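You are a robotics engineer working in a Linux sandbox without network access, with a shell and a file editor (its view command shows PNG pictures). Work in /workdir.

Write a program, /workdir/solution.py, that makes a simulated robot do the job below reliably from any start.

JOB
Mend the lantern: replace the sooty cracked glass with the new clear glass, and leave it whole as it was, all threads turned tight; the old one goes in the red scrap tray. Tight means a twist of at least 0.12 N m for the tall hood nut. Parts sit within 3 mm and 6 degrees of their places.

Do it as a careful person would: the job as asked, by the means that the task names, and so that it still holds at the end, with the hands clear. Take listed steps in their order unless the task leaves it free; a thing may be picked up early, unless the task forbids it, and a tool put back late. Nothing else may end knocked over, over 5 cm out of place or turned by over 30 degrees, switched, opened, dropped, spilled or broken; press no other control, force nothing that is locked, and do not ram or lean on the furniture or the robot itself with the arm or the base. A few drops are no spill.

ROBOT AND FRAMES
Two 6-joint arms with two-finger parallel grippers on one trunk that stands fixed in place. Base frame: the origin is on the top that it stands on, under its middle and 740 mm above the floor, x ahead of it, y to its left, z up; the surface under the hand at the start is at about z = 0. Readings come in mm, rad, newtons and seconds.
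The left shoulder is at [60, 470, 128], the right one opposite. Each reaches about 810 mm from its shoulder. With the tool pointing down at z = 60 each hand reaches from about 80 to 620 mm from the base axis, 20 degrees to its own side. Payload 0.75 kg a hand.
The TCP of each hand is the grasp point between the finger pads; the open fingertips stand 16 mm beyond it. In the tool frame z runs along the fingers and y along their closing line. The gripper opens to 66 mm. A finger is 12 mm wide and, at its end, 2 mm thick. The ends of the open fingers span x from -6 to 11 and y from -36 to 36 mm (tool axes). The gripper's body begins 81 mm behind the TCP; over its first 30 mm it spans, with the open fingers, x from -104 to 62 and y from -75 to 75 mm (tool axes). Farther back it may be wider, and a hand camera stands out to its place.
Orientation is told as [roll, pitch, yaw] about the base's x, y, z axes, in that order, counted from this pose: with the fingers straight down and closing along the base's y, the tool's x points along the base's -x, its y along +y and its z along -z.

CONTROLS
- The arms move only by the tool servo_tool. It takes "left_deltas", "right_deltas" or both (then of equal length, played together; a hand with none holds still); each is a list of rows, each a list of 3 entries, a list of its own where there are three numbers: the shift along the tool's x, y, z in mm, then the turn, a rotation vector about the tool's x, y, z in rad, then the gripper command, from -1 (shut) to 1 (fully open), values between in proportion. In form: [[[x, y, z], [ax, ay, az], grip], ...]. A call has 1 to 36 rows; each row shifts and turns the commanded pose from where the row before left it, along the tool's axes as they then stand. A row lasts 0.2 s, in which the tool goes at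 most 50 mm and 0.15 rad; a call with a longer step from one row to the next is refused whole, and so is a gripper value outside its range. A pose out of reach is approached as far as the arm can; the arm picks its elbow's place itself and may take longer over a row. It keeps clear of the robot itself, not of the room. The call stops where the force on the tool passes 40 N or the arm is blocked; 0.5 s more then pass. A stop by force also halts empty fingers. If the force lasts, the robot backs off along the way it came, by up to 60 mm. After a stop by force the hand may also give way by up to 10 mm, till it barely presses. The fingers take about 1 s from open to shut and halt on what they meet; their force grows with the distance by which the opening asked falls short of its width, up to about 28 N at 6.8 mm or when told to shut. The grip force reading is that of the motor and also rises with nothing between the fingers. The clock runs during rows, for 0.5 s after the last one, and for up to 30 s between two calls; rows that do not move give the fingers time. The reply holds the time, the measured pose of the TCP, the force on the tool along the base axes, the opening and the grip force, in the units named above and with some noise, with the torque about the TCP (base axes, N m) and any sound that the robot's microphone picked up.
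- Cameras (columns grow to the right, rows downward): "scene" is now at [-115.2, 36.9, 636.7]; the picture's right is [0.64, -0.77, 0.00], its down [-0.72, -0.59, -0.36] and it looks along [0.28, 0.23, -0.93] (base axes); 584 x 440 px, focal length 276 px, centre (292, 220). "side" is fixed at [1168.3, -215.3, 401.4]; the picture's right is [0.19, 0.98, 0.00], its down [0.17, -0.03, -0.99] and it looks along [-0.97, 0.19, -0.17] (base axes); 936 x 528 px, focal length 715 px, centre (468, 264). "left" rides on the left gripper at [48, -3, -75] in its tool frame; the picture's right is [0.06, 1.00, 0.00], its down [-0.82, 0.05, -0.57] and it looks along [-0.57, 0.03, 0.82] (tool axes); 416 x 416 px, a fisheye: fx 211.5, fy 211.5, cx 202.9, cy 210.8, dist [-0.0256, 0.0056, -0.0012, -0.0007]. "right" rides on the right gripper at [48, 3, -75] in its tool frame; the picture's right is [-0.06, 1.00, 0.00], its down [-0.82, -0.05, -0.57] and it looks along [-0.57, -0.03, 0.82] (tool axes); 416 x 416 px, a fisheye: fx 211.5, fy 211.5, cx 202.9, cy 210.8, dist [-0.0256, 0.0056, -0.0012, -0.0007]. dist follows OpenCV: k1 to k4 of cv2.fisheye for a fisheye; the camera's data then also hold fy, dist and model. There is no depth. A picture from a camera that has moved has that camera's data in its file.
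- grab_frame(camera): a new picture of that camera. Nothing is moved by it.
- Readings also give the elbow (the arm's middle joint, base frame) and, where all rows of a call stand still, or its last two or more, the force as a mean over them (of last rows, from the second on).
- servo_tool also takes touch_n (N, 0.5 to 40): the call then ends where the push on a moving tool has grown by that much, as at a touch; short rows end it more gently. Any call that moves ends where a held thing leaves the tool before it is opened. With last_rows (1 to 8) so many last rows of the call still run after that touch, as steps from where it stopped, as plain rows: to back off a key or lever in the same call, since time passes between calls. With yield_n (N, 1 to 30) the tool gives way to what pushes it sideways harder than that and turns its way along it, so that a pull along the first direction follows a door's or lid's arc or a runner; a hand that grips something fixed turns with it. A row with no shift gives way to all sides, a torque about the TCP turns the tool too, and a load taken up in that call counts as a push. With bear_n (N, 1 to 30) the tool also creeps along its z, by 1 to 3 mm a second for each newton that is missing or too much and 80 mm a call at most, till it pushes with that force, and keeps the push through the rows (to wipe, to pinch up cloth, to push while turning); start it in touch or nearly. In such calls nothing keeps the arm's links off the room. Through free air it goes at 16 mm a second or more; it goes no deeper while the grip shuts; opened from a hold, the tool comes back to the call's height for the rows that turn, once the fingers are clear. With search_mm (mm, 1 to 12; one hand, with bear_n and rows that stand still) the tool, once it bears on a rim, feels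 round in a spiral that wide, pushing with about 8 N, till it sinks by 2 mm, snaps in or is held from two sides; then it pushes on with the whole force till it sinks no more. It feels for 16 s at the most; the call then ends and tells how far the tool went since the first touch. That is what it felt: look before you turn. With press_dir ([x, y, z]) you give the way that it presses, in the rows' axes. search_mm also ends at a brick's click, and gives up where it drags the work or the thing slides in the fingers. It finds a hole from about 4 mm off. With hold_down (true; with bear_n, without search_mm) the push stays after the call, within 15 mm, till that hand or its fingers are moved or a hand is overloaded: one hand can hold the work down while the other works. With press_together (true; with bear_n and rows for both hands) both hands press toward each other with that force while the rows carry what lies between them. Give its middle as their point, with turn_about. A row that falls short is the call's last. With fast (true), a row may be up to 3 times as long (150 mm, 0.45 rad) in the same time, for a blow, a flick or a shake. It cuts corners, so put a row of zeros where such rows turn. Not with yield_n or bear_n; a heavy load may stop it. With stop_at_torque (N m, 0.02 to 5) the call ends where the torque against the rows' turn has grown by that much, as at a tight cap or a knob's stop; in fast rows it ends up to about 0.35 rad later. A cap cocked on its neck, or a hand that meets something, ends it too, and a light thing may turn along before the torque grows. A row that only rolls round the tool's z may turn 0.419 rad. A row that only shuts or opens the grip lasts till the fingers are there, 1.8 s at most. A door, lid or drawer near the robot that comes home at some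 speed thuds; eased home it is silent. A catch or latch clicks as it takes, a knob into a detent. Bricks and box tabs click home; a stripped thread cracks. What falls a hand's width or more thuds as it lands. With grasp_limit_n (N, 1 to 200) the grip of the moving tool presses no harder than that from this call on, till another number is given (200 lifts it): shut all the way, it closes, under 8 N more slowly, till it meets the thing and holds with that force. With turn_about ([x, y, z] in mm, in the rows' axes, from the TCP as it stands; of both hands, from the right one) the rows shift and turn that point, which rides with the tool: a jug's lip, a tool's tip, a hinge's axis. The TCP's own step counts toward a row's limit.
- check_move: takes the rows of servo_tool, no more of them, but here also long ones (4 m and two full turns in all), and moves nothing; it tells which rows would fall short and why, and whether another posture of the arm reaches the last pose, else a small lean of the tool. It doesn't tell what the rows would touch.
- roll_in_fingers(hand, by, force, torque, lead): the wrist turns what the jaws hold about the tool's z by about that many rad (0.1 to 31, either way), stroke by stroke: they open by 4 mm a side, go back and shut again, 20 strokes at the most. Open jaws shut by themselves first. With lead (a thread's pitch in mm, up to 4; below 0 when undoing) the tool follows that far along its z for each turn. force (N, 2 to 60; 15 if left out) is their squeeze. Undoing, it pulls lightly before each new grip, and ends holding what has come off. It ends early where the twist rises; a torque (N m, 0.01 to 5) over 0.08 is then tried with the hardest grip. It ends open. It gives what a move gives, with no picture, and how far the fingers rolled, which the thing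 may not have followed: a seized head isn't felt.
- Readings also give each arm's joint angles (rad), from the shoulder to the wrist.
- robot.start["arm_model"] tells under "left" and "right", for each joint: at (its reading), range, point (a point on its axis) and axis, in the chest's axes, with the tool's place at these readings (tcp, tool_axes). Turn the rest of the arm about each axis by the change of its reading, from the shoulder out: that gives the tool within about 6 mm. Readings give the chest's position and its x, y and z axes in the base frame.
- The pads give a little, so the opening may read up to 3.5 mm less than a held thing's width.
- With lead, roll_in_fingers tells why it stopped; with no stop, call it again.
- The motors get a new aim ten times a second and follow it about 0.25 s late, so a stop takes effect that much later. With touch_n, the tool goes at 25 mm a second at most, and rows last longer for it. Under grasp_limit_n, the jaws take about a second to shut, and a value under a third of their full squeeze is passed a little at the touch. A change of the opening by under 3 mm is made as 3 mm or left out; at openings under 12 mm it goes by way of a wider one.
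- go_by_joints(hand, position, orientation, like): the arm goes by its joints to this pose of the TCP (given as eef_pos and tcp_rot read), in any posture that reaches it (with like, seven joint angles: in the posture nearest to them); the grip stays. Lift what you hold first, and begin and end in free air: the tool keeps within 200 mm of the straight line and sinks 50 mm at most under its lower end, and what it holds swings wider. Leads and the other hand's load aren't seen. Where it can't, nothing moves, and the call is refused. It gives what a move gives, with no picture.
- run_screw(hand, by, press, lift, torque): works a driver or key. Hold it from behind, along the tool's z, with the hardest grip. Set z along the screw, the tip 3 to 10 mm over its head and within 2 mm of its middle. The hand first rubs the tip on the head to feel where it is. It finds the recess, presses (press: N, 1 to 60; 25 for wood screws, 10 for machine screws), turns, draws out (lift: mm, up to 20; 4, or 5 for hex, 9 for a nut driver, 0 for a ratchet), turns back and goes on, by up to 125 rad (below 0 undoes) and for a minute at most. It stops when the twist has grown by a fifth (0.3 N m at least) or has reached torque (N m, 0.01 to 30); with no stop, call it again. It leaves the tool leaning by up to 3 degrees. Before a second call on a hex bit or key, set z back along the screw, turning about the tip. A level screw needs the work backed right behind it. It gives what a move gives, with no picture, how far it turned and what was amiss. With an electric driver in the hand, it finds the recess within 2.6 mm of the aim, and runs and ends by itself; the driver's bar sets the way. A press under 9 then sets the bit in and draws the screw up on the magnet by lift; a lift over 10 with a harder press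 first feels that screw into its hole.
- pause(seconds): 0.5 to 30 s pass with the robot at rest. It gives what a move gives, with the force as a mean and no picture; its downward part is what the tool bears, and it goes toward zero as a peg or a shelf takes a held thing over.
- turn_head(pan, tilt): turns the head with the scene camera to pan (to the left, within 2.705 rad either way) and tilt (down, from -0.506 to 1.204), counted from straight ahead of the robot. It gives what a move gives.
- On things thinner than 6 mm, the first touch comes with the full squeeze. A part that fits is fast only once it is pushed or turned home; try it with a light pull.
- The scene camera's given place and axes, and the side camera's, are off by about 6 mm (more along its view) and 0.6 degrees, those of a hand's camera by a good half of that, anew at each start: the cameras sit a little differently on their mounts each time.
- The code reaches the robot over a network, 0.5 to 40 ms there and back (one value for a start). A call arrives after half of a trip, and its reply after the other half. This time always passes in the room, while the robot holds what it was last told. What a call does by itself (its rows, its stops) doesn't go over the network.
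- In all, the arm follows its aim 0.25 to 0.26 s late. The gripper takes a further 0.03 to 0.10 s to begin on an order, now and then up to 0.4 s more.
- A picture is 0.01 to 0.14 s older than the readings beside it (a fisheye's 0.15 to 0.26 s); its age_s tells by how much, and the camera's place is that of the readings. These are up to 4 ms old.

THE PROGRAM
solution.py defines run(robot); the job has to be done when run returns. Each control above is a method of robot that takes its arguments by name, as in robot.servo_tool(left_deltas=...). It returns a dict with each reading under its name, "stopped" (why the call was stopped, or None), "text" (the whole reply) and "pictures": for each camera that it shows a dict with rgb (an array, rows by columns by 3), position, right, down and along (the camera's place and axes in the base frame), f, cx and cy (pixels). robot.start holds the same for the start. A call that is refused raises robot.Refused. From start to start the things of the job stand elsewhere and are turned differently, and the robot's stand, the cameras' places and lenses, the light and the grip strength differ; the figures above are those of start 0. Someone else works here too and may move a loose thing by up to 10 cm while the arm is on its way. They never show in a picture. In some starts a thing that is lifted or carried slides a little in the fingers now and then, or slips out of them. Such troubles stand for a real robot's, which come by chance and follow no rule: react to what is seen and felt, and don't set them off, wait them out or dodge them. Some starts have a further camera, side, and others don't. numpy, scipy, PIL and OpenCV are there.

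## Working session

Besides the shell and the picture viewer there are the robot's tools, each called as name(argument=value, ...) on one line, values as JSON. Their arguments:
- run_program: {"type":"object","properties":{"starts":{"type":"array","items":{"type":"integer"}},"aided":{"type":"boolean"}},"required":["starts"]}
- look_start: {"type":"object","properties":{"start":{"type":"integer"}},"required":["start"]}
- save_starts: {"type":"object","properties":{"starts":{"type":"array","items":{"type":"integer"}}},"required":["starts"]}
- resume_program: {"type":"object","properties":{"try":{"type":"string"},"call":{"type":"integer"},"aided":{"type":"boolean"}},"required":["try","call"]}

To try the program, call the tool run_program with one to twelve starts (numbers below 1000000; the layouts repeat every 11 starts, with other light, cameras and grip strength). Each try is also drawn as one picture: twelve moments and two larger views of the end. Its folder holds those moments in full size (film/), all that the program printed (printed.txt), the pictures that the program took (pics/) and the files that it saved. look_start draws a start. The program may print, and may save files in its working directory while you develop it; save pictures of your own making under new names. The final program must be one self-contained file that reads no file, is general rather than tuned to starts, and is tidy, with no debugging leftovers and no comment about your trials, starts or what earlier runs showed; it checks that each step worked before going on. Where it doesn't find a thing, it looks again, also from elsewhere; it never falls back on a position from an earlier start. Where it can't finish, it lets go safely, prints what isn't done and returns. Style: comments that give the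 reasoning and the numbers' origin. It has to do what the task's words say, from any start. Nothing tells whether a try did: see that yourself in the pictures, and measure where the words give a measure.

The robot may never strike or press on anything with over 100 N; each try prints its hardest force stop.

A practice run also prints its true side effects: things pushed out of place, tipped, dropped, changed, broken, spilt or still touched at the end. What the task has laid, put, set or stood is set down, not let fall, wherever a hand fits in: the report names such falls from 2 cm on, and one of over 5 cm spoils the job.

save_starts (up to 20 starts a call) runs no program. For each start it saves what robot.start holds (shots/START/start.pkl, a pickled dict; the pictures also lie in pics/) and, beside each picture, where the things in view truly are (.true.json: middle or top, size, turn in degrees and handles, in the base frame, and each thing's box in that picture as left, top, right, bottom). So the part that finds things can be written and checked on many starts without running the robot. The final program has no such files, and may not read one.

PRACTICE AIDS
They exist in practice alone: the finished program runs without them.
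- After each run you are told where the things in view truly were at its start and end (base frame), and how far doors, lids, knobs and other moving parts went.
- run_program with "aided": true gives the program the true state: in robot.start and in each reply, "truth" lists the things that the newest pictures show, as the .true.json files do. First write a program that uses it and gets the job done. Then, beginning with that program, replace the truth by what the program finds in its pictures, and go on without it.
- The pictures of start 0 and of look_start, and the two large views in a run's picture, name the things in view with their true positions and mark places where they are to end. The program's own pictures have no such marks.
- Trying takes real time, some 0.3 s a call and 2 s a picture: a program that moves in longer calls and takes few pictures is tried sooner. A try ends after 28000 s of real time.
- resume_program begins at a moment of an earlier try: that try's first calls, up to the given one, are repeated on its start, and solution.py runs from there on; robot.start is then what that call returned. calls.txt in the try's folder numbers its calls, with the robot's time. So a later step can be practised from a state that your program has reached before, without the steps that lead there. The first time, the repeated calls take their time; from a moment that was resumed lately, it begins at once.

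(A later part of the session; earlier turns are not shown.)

```bash
cd /workdir && python3 dev/sum.py 021; awk '/STEP 11/{f=1} f' runs/021_start53/log.txt | grep -E "STEP|gripped|twist|SLIP|TIGHT|STOP|held rise|lowered|found" | cut -c1-170 | head -120
```

```text
start44 tw0.150/0.165/0.144 r1.10 tw0.213 r0.42 | drift 3:6/5 11:3/-4 13:12/9 | pics 6 14 15 5 5 7 10 8 6 7 8 7 12
start50 7:miss 7:miss 7:miss tw0.165/0.135/0.164 r0.67 tw0.158/0.158/0.175 r-0.75 | drift 13:6/-10 | pics 6 15 19 5 5 17 17 6 6 12 8 7 13
start53 9:miss 9:miss 9:miss tw0.154/0.158/0.183 r-0.81 12:STOP 12:SLIP tw0.152/0.154/0.173 r0.95 | drift 9:5/4 11:15/-7 12:24/-5 13:30/0 | pics 6 16 14 5 5 9 7 6 12 7 8 22 10
start54 2:STOP 2:SLIP 2:STOP 2:SLIP 9:miss tw0.139/0.167/0.157 r0.49 tw0.148/0.146/0.183 r-0.83 | drift 3:5/1 11:4/-3 13:8/0 | pics 6 25 14 5 5 7 14 7 8 7 8 7 8
start55 7:miss 7:miss tw0.142/0.164/0.201 r0.29 tw0.142/0.150/0.162 r-0.33 | drift 3:3/-1 13:5/-4 | pics 6 15 15 5 5 7 13 6 8 7 8 7 8
start56 tw0.138/0.149/0.183 r0.10 tw0.148/0.148/0.169 r0.06 | drift 3:6/0 11:15/-1 13:18/-1 | pics 6 14 16 7 5 13 7 6 8 7 8 7 11
start57 9:miss tw0.172/0.146/0.150 r-0.72 tw0.150/0.167/0.173 r0.46 | drift 11:15/-11 13:8/-1 | pics 6 14 14 5 5 18 7 8 8 7 8 7 8
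start58 tw0.164/0.170/0.190 r0.32 tw0.129/0.159/0.166 r0.65 | drift 11:11/-7 13:6/-2 | pics 6 16 14 5 5 27 7 16 6 7 8 7 8
[656 795s p87] STEP 11 tighten the first nut real 1511 cpu 53
[663 803s p88] gripped first nut miss 0.26 rise 3.76 w 21.20 T(205,16,176 y-136 t0) T(365,167,30 y68 t0) T(172,57,149 y131 t0)
[675 819s p89] gripped first nut miss 0.15 rise 3.37 w 20.80 T(206,17,175 y-69 t0) T(365,167,30 y68 t0) T(172,57,149 y131 t0)
[685 833s p90] gripped first nut miss 0.53 rise 2.39 w 20.40 T(209,20,175 y-24 t0) T(365,167,30 y68 t0) T(175,60,149 y132 t0)
[699 850s p91] gripped first nut miss 0.73 rise 1.47 w 20.80 T(210,21,174 y24 t0) T(365,167,30 y68 t0) T(176,60,149 y132 t0)
[702 853s p91] twist 0.011 friction 0.025 0.25
[703 854s p91] twist 0.035 friction 0.025 0.25
[704 854s p91] twist -0.003 friction 0.025 0.25
[705 855s p91] twist -0.004 friction 0.025 0.25
[706 856s p91] twist -0.013 friction 0.025 0.25
[707 857s p91] twist -0.028 friction 0.025 0.25
[708 857s p91] twist 0.008 friction 0.025 0.25
[709 858s p91] twist 0.029 friction 0.025 0.25
[710 859s p91] twist -0.009 friction 0.025 0.25
[716 865s p91] twist 0.005 friction 0.025 0.25
[717 865s p91] twist 0.000 friction 0.025 0.25
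[718 866s p91] twist 0.027 friction 0.025 0.25
[719 867s p91] twist 0.032 friction 0.025 0.25
[720 868s p91] twist 0.015 friction 0.025 0.25
[721 868s p91] twist -0.004 friction 0.025 0.25
[722 869s p91] twist 0.008 friction 0.025 0.25
[723 870s p91] twist -0.004 friction 0.025 0.25
[724 871s p91] twist 0.028 friction 0.025 0.25
[725 871s p91] twist -0.015 friction 0.025 0.25
[726 872s p91] twist 0.029 friction 0.025 0.25
[727 873s p91] twist 0.022 friction 0.025 0.25
[733 881s p92] gripped first nut miss 0.08 rise 1.04 w 21.20 T(211,22,173 y76 t0) T(365,167,30 y68 t0) T(176,61,149 y133 t0)
[736 884s p92] twist 0.020 friction 0.025 0.25
[737 884s p92] twist 0.023 friction 0.025 0.25
[738 885s p92] twist 0.007 friction 0.025 0.25
[744 891s p92] twist 0.029 friction 0.025 0.25
[745 892s p92] twist 0.019 friction 0.025 0.25
[746 892s p92] twist 0.035 friction 0.025 0.25
[747 893s p92] twist 0.011 friction 0.025 0.25
[748 894s p92] twist -0.007 friction 0.025 0.25
[749 895s p92] twist 0.028 friction 0.025 0.25
[750 895s p92] twist 0.017 friction 0.025 0.25
[756 901s p92] twist 0.007 friction 0.025 0.25
[757 902s p92] twist -0.008 friction 0.025 0.25
[758 903s p92] twist 0.021 friction 0.025 0.25
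[764 908s p92] twist 0.013 friction 0.025 0.25
[770 914s p92] twist 0.015 friction 0.025 0.25
[771 915s p92] twist 0.036 friction 0.025 0.25
[772 916s p92] twist 0.020 friction 0.025 0.25
[773 916s p92] twist -0.007 friction 0.025 0.25
[774 917s p92] twist 0.002 friction 0.025 0.25
[775 918s p92] twist 0.033 friction 0.025 0.25
[781 924s p92] twist 0.005 friction 0.025 0.25
[790 934s p93] gripped first nut miss 0.36 rise 0.18 w 21.20 T(213,21,173 y124 t0) T(365,167,30 y68 t0) T(183,64,149 y127 t0)
[793 937s p93] twist -0.035 friction 0.025 0.25
[794 938s p93] twist -0.004 friction 0.025 0.25
[795 938s p93] twist -0.045 friction 0.025 0.25
[796 939s p93] twist -0.002 friction 0.025 0.25
[797 940s p93] twist -0.027 friction 0.025 0.25
[798 941s p93] twist 0.004 friction 0.025 0.25
[799 942s p93] twist -0.014 friction 0.025 0.25
[800 942s p93] twist -0.041 friction 0.025 0.25
[801 943s p93] twist -0.041 friction 0.025 0.25
[802 944s p93] twist -0.023 friction 0.025 0.25
[803 944s p93] twist 0.016 friction 0.025 0.25
[804 945s p93] twist -0.008 friction 0.025 0.25
[805 946s p93] twist -0.014 friction 0.025 0.25
[806 946s p93] twist -0.012 friction 0.025 0.25
[807 947s p93] twist 0.007 friction 0.025 0.25
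[808 948s p93] twist 0.024 friction 0.025 0.25
[809 949s p93] twist -0.009 friction 0.025 0.25
[810 950s p93] twist -0.014 friction 0.025 0.25
[811 950s p93] twist 0.027 friction 0.025 0.25
[812 951s p93] twist 0.001 friction 0.025 0.25
[813 952s p93] twist -0.032 friction 0.025 0.25
[821 961s p94] gripped first nut miss 0.28 rise -0.23 w 20.80 T(213,21,172 y-177 t0) T(365,167,30 y68 t0) T(184,63,149 y127 t0)
[824 964s p94] twist 0.004 friction 0.025 0.25
[830 970s p94] twist 0.033 friction 0.025 0.25
[836 976s p94] twist 0.084 friction 0.025 0.25
[842 982s p94] twist 0.092 friction 0.025 0.05
[848 988s p94] twist 0.082 friction 0.025 0.05
[854 993s p94] twist 0.109 friction 0.025 0.05
[860 999s p94] twist 0.125 friction 0.025 0.05
[866 1005s p94] twist 0.154 friction 0.025 0.05
[872 1011s p94] twist 0.158 friction 0.025 0.05
[878 1016s p94] twist 0.183 friction 0.025 0.05
[883 1024s p95] TIGHT first nut -0.81 T(212,21,172 y137 t0) T(365,167,30 y68 t0) T(183,65,149 y125 t0)
[883 1024s p95] STEP 12 put on the second nut real 2263 cpu 56
[927 1069s p99] lowered 3.9 p [147.8 107.8 180.9] tilt [0.4 1.5] roll 2.69 F [-1.1  5.9 -1. ] tw 0.012 w 20.00 9.50
[929 1070s p100] held rise 3.54 0.98 82 149.68 0.55 T(212,21,172 y137 t0) T(152,105,177 y-168 t0)
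[932 1075s p101] held rise 1.18 0.99 74 149.45 3.32 T(212,21,172 y137 t0) T(151,105,176 y-118 t0)
[936 1078s p102] held rise 9.50 0.97 77 151.64 5.62 T(211,23,173 y136 t2) T(151,108,181 y-118 t2)
[964 1124s p107] lowered 4.0 p [146.9 132.4 187.7] tilt [ 0.5 -4.4] roll 2.55 F [ 0.8 -3.8 -0.8] tw -0.043 w 20.00 9.10
[966 1125s p108] held rise 3.63 0.96 118 149.53 0.64 T(204,39,172 y132 t0) T(151,128,177 y-175 t0)
[969 1129s p109] held rise 3.23 0.99 86 149.50 1.72 T(203,39,172 y132 t0) T(150,129,176 y-123 t0)
[971 1133s p109] STOP servo_tool {} stopped in row 4 (left hand): the held thing left the tool; the commanded pose is now the measured one
[971 1133s p109] SLIP second nut [147.8 133.3 185.5]
[976 1142s p110] found second nut [145.  135.1 177.7] T(201,43,172 y132 t0) T(149,133,176 y-123 t0)
[995 1163s p114] gripped second nut miss 0.40 rise 3.70 w 20.00 T(201,43,172 y132 t0) T(149,133,176 y-123 t0) T(176,88,149 y120 t0)
[997 1164s p115] held rise 3.10 1.00 74 148.95 0.78 T(201,43,172 y132 t0) T(149,133,176 y-123 t0)
[1000 1168s p116] held rise 2.77 0.99 75 149.40 2.14 T(201,43,172 y131 t0) T(149,133,175 y-71 t0)
[1004 1172s p117] held rise 2.33 1.00 77 152.21 4.13 T(200,44,173 y131 t3) T(149,134,181 y-72 t3)
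[1005 1174s p117] STEP 13 tighten the second nut real 2625 cpu 66
[1031 1212s p121] gripped second nut miss 0.51 rise 2.85 w 21.60 T(222,20,172 y133 t0) T(168,109,175 y-98 t0) T(196,65,149 y121 t0)
[1039 1224s p122] gripped second nut miss 0.42 rise 2.06 w 21.20 T(221,21,172 y132 t0) T(168,110,175 y-47 t0) T(196,66,149 y121 t0)
[1048 1238s p123] gripped second nut miss 0.40 rise 1.58 w 20.40 T(221,21,172 y132 t0) T(169,111,174 y7 t0) T(196,67,149 y120 t0)
[1051 1241s p123] twist 0.007 friction 0.043 0.25
[1052 1242s p123] twist -0.039 friction 0.043 0.25
[1053 1243s p123] twist 0.007 friction 0.043 0.25
[1054 1243s p123] twist -0.009 friction 0.043 0.25
[1055 1244s p123] twist -0.022 friction 0.043 0.25
[1056 1245s p123] twist -0.010 friction 0.043 0.25
[1057 1246s p123] twist -0.037 friction 0.043 0.25
[1058 1246s p123] twist -0.005 friction 0.043 0.25
[1059 1247s p123] twist 0.004 friction 0.043 0.25
[1060 1248s p123] twist 0.011 friction 0.043 0.25
[1061 1249s p123] twist 0.016 friction 0.043 0.25
[1062 1249s p123] twist -0.049 friction 0.043 0.25
[1063 1250s p123] twist -0.019 friction 0.043 0.25
[1064 1251s p123] twist -0.006 friction 0.043 0.25
[1065 1252s p123] twist 0.016 friction 0.043 0.25
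[1066 1252s p123] twist -0.010 friction 0.043 0.25
[1067 1253s p123] twist -0.001 friction 0.043 0.25
[1068 1254s p123] twist -0.029 friction 0.043 0.25
[1069 1255s p123] twist -0.004 friction 0.043 0.25
```

```bash
cd /workdir && awk '/STEP 12/{f=1} f' runs/021_start53/log.txt | grep -v "twist" | cut -c1-260 | head -80; grep -n "hardest\|side effect\|pushed\|moved" runs/021_start53/*.txt | cut -c1-200| head; ls runs/021_start53 | grep -v pkl
```

```text
[883 1024s p95] STEP 12 put on the second nut real 2263 cpu 56
[886 1029s p96] near second nut 0.88 0.83 75 [ 0.2 -0.5 -0.5  0.2  0.1 -0. ] [361.7 169.2  30. ]
[886 1029s p96] grip second nut 0.11 0.00 0.00
[890 1032s p97] near second nut 0.78 0.67 79 [ 0.5  0.  -0.3 -0.   0.2  0. ] [362.  168.8  29.7]
[898 1040s p97] shut p [361.8 168.2  34.8] tilt [ 0.4 -0.3] roll -0.04 F [ 1.5 -1.6 -2.4] tw -0.021 w 20.00 9.40
[901 1044s p98]   held second nut 0.87 52 [ 0.4 -0.6  0.5  0.2  0.2  0. ] 20.00
[904 1051s p99]   held second nut 0.86 51 [ 0.  -0.  -0.1  0.   0.   0. ] 20.00
[904 1051s p99] near lantern 0.92 0.66 130 [-0.   0.4 -0.3 -0.4  0.1  1.1] [178.6  66.9 149.2]
[918 1062s p99]   steered [ -0.   -0.6 -11.9] [0.4 0.5 0.2]
[927 1069s p99]   trace 1.1 -1.1 -13.9 1 | -0.2 0.6 -11.3 1 | -0.7 -0.4 -8.4 1 | -0.4 0.5 -11.4 -4 | -0.3 -0.1 -9.7 2 | -0.2 -0.8 -7.5 -2 | -0.5 0.7 -7.0 -3 | -0.1 0.1 -6.1 2 | -0.0 0.2 -5.6 2 | 0.0 -0.4 -3.9 2 | 0.1 0.5 -3.9 9
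[927 1069s p99] lowered 3.9 p [147.8 107.8 180.9] tilt [0.4 1.5] roll 2.69 F [-1.1  5.9 -1. ] tw 0.012 w 20.00 9.50
[929 1070s p100]   held second nut 0.80 51 [ 0.  -0.1  0.5  0.4  0.9  0. ] 20.00
[929 1070s p100] held rise 3.54 0.98 82 149.68 0.55 T(212,21,172 y137 t0) T(152,105,177 y-168 t0)
[932 1075s p101]   held second nut 0.82 50 [ 0.1 -0.1 -0.   0.6 -0.1  0. ] 20.00
[932 1075s p101] held rise 1.18 0.99 74 149.45 3.32 T(212,21,172 y137 t0) T(151,105,176 y-118 t0)
[936 1078s p102]   held second nut 0.75 52 [-0.3  0.1 -0.7  0.1 -1.2  0. ] 20.00
[936 1078s p102] held rise 9.50 0.97 77 151.64 5.62 T(211,23,173 y136 t2) T(151,108,181 y-118 t2)
[941 1092s p103]   held second nut 0.83 47 [-0.9 -0.1 -5.6  1.4 -3.6 -0. ] 20.00
[941 1092s p103] near lantern 0.21 0.26 141 [-14.    6.1   0.8  -0.3  -0.1  -0.6] [175.4  81.8 150. ]
[941 1092s p103] far lantern 0.82 0.42 145 0.59 [173.4  87.4 149.6] [-0. -0.  1.] T(178,85,149 y121 t0)
[944 1096s p104]   held second nut 0.87 47 [ 0.4  0.  -0.8  0.3 -0.7 -0. ] 20.00
[944 1096s p104] near lantern 0.73 0.20 143 [-0.1  0.6 -0.3 -0.3 -0.4 -1. ] [173.9  87.6 149.3]
[944 1096s p104] far lantern 0.62 0.31 188 0.78 [173.4  87.1 149.1] [-0. -0.  1.] T(178,85,149 y121 t0)
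[947 1104s p105]   held second nut 1.00 47 [ 0.1  0.  -0.3  0.3 -0.5 -0. ] 20.00
[947 1104s p105] near lantern 0.78 0.24 143 [-0.1  0.3 -0.5 -0.4 -0.6 -1.7] [173.6  87.6 149.1]
[947 1104s p105] far lantern 0.72 0.24 154 0.67 [173.6  87.5 149.1] [ 0. -0.  1.] T(178,85,149 y121 t0)
[950 1108s p106]   held second nut 0.96 47 [-0.1 -0.   0.3  0.2 -0.3 -0. ] 20.00
[950 1108s p106] near lantern 0.79 0.64 203 [-0.1  0.4 -0.1 -0.4 -0.4 12.5] [173.7  87.6 149.4]
[953 1115s p107]   held second nut 0.87 46 [-0.2 -0.   0.3  0.6 -0.5 -0. ] 20.00
[953 1115s p107] near lantern 0.90 0.77 163 [-0.1  0.  -0.   0.   0.2  0.6] [173.7  87.7 149.4]
[961 1122s p107]   steered [ 1.1 -0.2 -4.3] [-0.7 -0.5 -0.2]
[964 1124s p107]   trace 0.9 -1.5 -6.3 4 | 0.4 1.0 -4.4 8 | 0.6 1.3 -3.9 9
[964 1124s p107] lowered 4.0 p [146.9 132.4 187.7] tilt [ 0.5 -4.4] roll 2.55 F [ 0.8 -3.8 -0.8] tw -0.043 w 20.00 9.10
[966 1125s p108]   held second nut 0.91 47 [ 0.3 -0.  -0.1 -0.1  0.2  0. ] 20.00
[966 1125s p108] held rise 3.63 0.96 118 149.53 0.64 T(204,39,172 y132 t0) T(151,128,177 y-175 t0)
[969 1129s p109]   held second nut 0.81 47 [-0.1  0.  -0.2 -1.6  0.1  0. ] 20.00
[969 1129s p109] held rise 3.23 0.99 86 149.50 1.72 T(203,39,172 y132 t0) T(150,129,176 y-123 t0)
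[971 1133s p109] STOP servo_tool {} stopped in row 4 (left hand): the held thing left the tool; the commanded pose is now the measured one
[971 1133s p109] SLIP second nut [147.8 133.3 185.5]
[976 1142s p110] near lantern 0.90 0.82 244 [-3.6 -0.7  0.1  0.9 -0.1 -0.5] [171.3  90.4 149.5]
[976 1142s p110]   own second nut 0.95 60 [-0.  -0.1  4.8 -0.1  0.  -0. ]
[976 1142s p110] found second nut [145.  135.1 177.7] T(201,43,172 y132 t0) T(149,133,176 y-123 t0)
[979 1145s p111] near lantern 0.90 0.83 238 [ 0.1 -0.1 -0.1  0.1 -0.2  0.1] [171.2  90.3 149.4]
[979 1145s p111]   own second nut 0.95 57 [-0.  -0.1  4.3 -0.   0.  -0. ]
[982 1147s p112] near lantern 0.91 0.85 239 [-0.1  0.3  0.3  0.   0.1 -0. ] [171.4  90.5 149.8]
[982 1147s p112]   own second nut 0.93 57 [-0.  -0.   4.2 -0.   0.  -0. ]
[986 1154s p113] near lantern 0.89 0.82 225 [ 0.  -0.  -0.8 -0.3  0.1  0.4] [171.4  90.5 149. ]
[986 1154s p113]   own second nut 0.86 80 [ 0.  -0.1  4.4 -0.2  0.  -0. ]
[994 1161s p114] near lantern 0.81 0.64 162 [ 0.1  0.2  0.  -0.3 -0.1  0.4] [171.7  90.5 149. ]
[994 1161s p114]   own second nut 0.69 83 [-0.3  0.2  3.7 -0.2 -0.1 -0. ]
[995 1163s p114] gripped second nut miss 0.40 rise 3.70 w 20.00 T(201,43,172 y132 t0) T(149,133,176 y-123 t0) T(176,88,149 y120 t0)
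[997 1164s p115]   held second nut 0.82 51 [-0.2  0.4 -0.5 -0.5  0.1  0. ] 20.00
[997 1164s p115] held rise 3.10 1.00 74 148.95 0.78 T(201,43,172 y132 t0) T(149,133,176 y-123 t0)
[1000 1168s p116]   held second nut 0.86 51 [ 0.1 -0.1  0.2 -0.4 -0.1  0. ] 20.00
[1000 1168s p116] held rise 2.77 0.99 75 149.40 2.14 T(201,43,172 y131 t0) T(149,133,175 y-71 t0)
[1004 1172s p117]   held second nut 0.78 50 [ 0.4 -0.3 -0.7  0.7  1.2  0. ] 20.00
[1004 1172s p117] held rise 2.33 1.00 77 152.21 4.13 T(200,44,173 y131 t3) T(149,134,181 y-72 t3)
[1005 1174s p117] STEP 13 tighten the second nut real 2625 cpu 66
[1009 1179s p118] near lantern 0.20 0.25 178 [-5.9 10.7  0.1 -0.5 -0.2 -3.2] [177.8 101.  149.3]
[1009 1179s p118] far lantern 0.26 0.39 185 0.48 [231.2  62.9 149. ] [0. 0. 1.] T(196,65,149 y121 t0)
[1013 1190s p119] near lantern 0.22 0.24 238 [ 6.9 -2.1 -0.6 -0.7 -0.2  2.4] [173.4  83.4 148.4]
[1013 1190s p119] far lantern 0.66 0.66 279 0.86 [192.   67.1 147.3] [-0. -0.  1.] T(196,65,149 y121 t0)
[1013 1190s p119]   own second nut 0.92 74 [-0.6 -0.   2.2  0.   0.2 -0. ]
[1017 1200s p120] near lantern 0.86 0.76 203 [-0.6  0.   1.8 -1.2 -1.3  0.1] [191.7  67.5 149.1]
[1017 1200s p120]   own second nut 0.86 81 [ 0.2 -0.3  3.  -0.2  0.2 -0. ]
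[1025 1206s p121] near lantern 0.86 0.75 158 [ 0.1  0.5  0.5 -0.4 -0.   0.8] [192.2  67.7 149.6]
[1025 1206s p121]   own second nut 0.76 83 [-0.1  0.   2.8 -0.   0.1 -0. ]
[1031 1212s p121] gripped second nut miss 0.51 rise 2.85 w 21.60 T(222,20,172 y133 t0) T(168,109,175 y-98 t0) T(196,65,149 y121 t0)
[1038 1223s p122] near lantern 0.84 0.70 161 [-0.6 -0.  -0.4  0.3  0.3 -0.7] [191.8  68.2 149.1]
[1038 1223s p122]   own second nut 0.70 83 [-0.3  0.2  2.1 -0.3 -0.  -0. ]
[1039 1224s p122] gripped second nut miss 0.42 rise 2.06 w 21.20 T(221,21,172 y132 t0) T(168,110,175 y-47 t0) T(196,66,149 y121 t0)
[1046 1235s p123] near lantern 0.88 0.76 162 [-0.4  0.3  0.2 -0.1  0.1  0.1] [191.9  68.6 149.4]
[1046 1235s p123]   own second nut 0.78 83 [-0.2  0.2  1.6 -0.3  0.  -0. ]
[1048 1238s p123] gripped second nut miss 0.40 rise 1.58 w 20.40 T(221,21,172 y132 t0) T(169,111,174 y7 t0) T(196,67,149 y120 t0)
[1075 1262s p124] near lantern 0.84 0.73 153 [ 0.5 -0.3  0.1 -0.1 -0.1  0.1] [191.9  68.  149.4]
[1075 1262s p124]   own second nut 0.78 83 [-0.3  0.3  0.8 -0.2 -0.1 -0. ]
[1081 1267s p124] gripped second nut miss 0.71 rise 0.75 w 21.20 T(221,20,172 y132 t0) T(169,110,173 y72 t0) T(196,66,149 y120 t0)
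[1108 1290s p125] near lantern 0.89 0.81 153 [-0.5 -0.2 -0.   0.2 -0.1 -0.7] [191.5  68.4 149.4]
[1108 1290s p125]   own second nut 0.84 81 [-0.2  0.2  0.1 -0.1 -0.1  0. ]
[1113 1295s p125] gripped second nut miss 0.35 rise 0.08 w 21.20 T(221,21,172 y131 t0) T(168,111,173 y121 t0) T(196,66,149 y120 t0)
calls.txt
film
film.png
log.txt
pics
printed.txt
solution.py
```

```bash
cd /workdir && sed -n 1000,1014p runs/021_start53/calls.txt | cut -c1-400; cat dev/v2.py; cd dev && python3 v2.py 021_53:117 021_53:118 021_53:101 021_53:102
```

```text
1000 1168.5 s grab_frame
1001 1170.0 s servo_tool
1002 1171.3 s servo_tool
1003 1172.3 s pause
1004 1172.3 s grab_frame
1005 1173.8 s servo_tool
1006 1174.8 s servo_tool
1007 1178.1 s servo_tool
1008 1179.1 s pause
1009 1179.1 s grab_frame
1010 1183.3 s servo_tool
1011 1188.9 s servo_tool
1012 1189.9 s pause
1013 1189.9 s grab_frame
1014 1193.0 s servo_tool
# raw crops: run:pic ...
from lib import *
import sys
ims=[]
for a in sys.argv[1:]:
    run,n=a.split(':');p=load(run,int(n))
    ims.append(draw(p,[],k=2.5,crop=[50,30,370,350],gam=0.9))
while len(ims)%2: ims.append(0*ims[0])
Image.fromarray(np.vstack([np.hstack(ims[i:i+2]) for i in range(0,len(ims),2)])).save('m.png')
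```

View /workdir/dev/m.png

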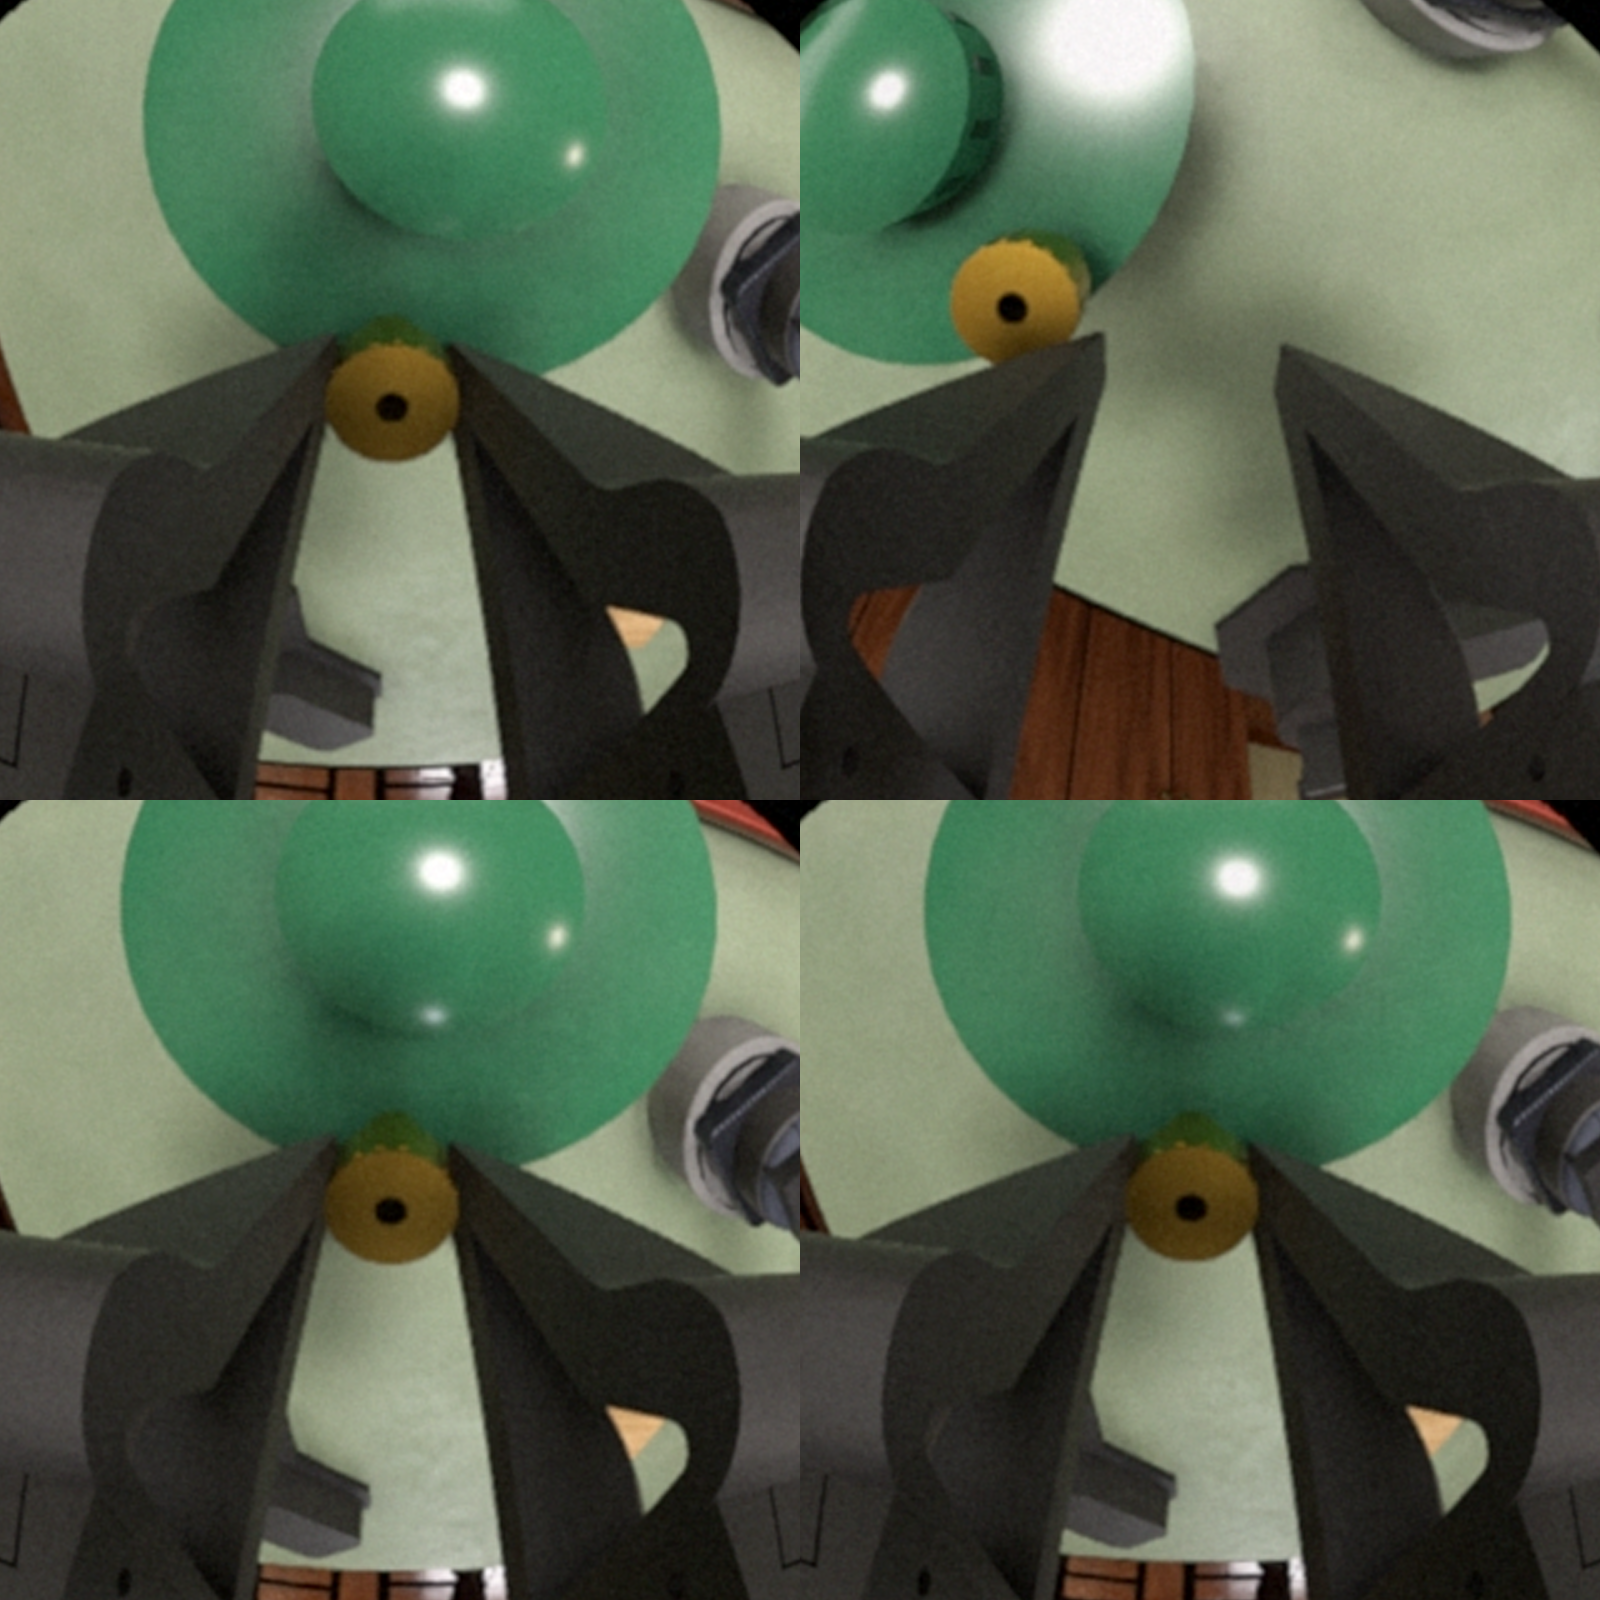

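```bash
cd /workdir && cat dev/lib.py dev/t17.py; grep -c "held rise" runs/02[01]*/log.txt runs/019*/log.txt
```

```text
import sys,glob,pickle,numpy as np,cv2
sys.path.insert(0,'/workdir/dev')
exec("".join(l for f in sorted(glob.glob("/workdir/src/*.py")) for l in open(f) if not l.rstrip().endswith("#D")))
from mont import mont,plot
from PIL import Image
np.set_printoptions(precision=2,suppress=True,linewidth=200)
def rundir(run): return glob.glob('/workdir/runs/'+run+'*')[0] if '_' not in run else '/workdir/runs/'+run.replace('_','_start')
def load(run,n):
    d=pickle.load(open(f'{rundir(run)}/pic{n:03d}.pkl','rb'));T=d['pose']
    if d['side']=='scene': p=Picture(dict(rgb=d['rgb'],right=T[:3,0],down=T[:3,1],along=T[:3,2],position=T[:3,3],f=d['f'],cx=292,cy=220))
    else: p=Picture(dict(rgb=d['rgb'],right=T[:3,0],down=T[:3,1],along=T[:3,2],position=T[:3,3],f=211.5,cx=202.9,cy=210.8,dist=[-0.0256,0.0056,-0.0012,-0.0007]))
    p.clear=np.unpackbits(d['clear'])[:p.clear.size].reshape(p.clear.shape).astype(np.float32);p.d=d
    return p
def tr(p,name): return [t for t in p.d['truth'] or [] if name in t['name']]
def draw(p,items,k=3,crop=None,gam=0.8):
    """items: (shape, pose in camera frame, colour)"""
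    im=cv2.resize((255*(p.rgb/255)**gam).astype(np.uint8),None,fx=k,fy=k,interpolation=cv2.INTER_CUBIC);al=[]
    for sh,T,c in items:
        P=sh.in_sight(T).points if isinstance(sh,Shape) else sh
        uv=p.project(apply(T,P));al.append(uv)
        for u in uv[p.sees(uv)]: cv2.circle(im,tuple(np.round(((u+.5)*k-.5)*16).astype(int)),14,c,-1,cv2.LINE_AA,4)
    if crop is None: return im
    if np.isscalar(crop):
        al=np.vstack(al);m=(al.min(0)+al.max(0))/2;m=np.clip(m,crop/2,np.array(p.rgb.shape[1::-1])-crop/2).astype(int);crop=[m[0]-crop//2,m[1]-crop//2,m[0]+crop//2,m[1]+crop//2]
    return im[int(crop[1]*k):int(crop[3]*k),int(crop[0]*k):int(crop[2]*k)]
def profile(pics,poses,rs,zs,at=(0,0)):
    a=np.linspace(0,2*np.pi,120,endpoint=False);R,Z=np.meshgrid(rs,zs)
    P=np.stack([at[0]+R[...,None]*np.cos(a),at[1]+R[...,None]*np.sin(a),Z[...,None]+0*a],-1);t=np.stack([-np.sin(a),np.cos(a),0*a],-1);tot=0
    for p,T in zip(pics,poses):
        uv=p.pixels(apply(T,P));al=p.pixels(apply(T,P+.1*t))-uv;al/=norm(al)[...,None]
        s=cv2.GaussianBlur(p.rgb,(0,0),.6);du,dv=(p.sample(uv,cv2.Sobel(s,cv2.CV_32F,*d,scale=1/8)) for d in((1,0),(0,1)))
        g=norm(du*al[...,1:]-dv*al[...,:1])-norm(du*al[...,:1]+dv*al[...,1:]);tot=tot+(p.sees(uv)*g/(np.abs(g)+10)).mean(-1)
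    return tot/len(pics)
def peaks(m,rs,zs,n=10):
    from scipy.ndimage import maximum_filter
    i,j=np.nonzero(m==maximum_filter(m,(13,7)));o=np.argsort(-m[i,j])[:n]
    return [(round(float(rs[j[k]]),2),round(float(zs[i[k]]),2),round(float(m[i[k],j[k]]),2)) for k in o]
from lib import *
import os
class R: 
    def __init__(s,st): s.start=st
def job(run,step,n=None):
    st=pickle.load(open('/workdir/shots/0/start.pkl','rb'))
    j=Job(R(st))
    d=pickle.load(open(rundir(run)+'/state%02d.pkl'%step,'rb'))
    for t,x in zip(j.room.things,d['things']): t.__dict__.update(x)
    for a,x in zip(j.arms,d['arms']):
        a.cal.__dict__.update(x.pop('cal'));a.__dict__.update(x);a.load=None
        if a.side==d['main']: j.main=a
    j.room.fixed,j.room.bare=d['fixed'],d['bare']
    if n:
        p=load(run,n);a=[a for a in j.arms if a.side==p.d['side']][0];a.q=p.d['q'];a.width=p.d['width'];a.grasp=p.d['grasp']
        for t in j.room.things:
            t.pose,t.mounted,t.rise,t.rest=p.d['things'][t.name]
            if t.name==p.d['load']: a.load=t
    return j
if __name__=='__main__':
    n=len(glob.glob(rundir('014_0')+'/pic*.pkl'));step=len(glob.glob(rundir('014_0')+'/state*.pkl'))-1
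    j=job('014_0',step,n);a=j.main;print(a.load.name,a.tool[:3,3],a.q)
    p=j.parking(a,a.load);print(p)
    for dz in (0,10,20,40,80): print(dz,j.room.gaps(a,[a.cal.readings_for(moved(a.tool,dz*UP))]),a.reaches(moved(a.tool,dz*UP)),a.cal.readings_for(moved(a.tool,dz*UP)))
runs/020_start44/log.txt:4
runs/020_start45/log.txt:13
runs/020_start46/log.txt:12
runs/020_start47/log.txt:12
runs/020_start48/log.txt:10
runs/020_start49/log.txt:12
runs/020_start50/log.txt:6
runs/020_start51/log.txt:15
runs/020_start52/log.txt:10
runs/020_start53/log.txt:6
runs/020_start54/log.txt:4
runs/021_start44/log.txt:10
runs/021_start50/log.txt:14
runs/021_start53/log.txt:17
runs/021_start54/log.txt:10
runs/021_start55/log.txt:10
runs/021_start56/log.txt:10
runs/021_start57/log.txt:10
runs/021_start58/log.txt:12
runs/019_start39/log.txt:3
```

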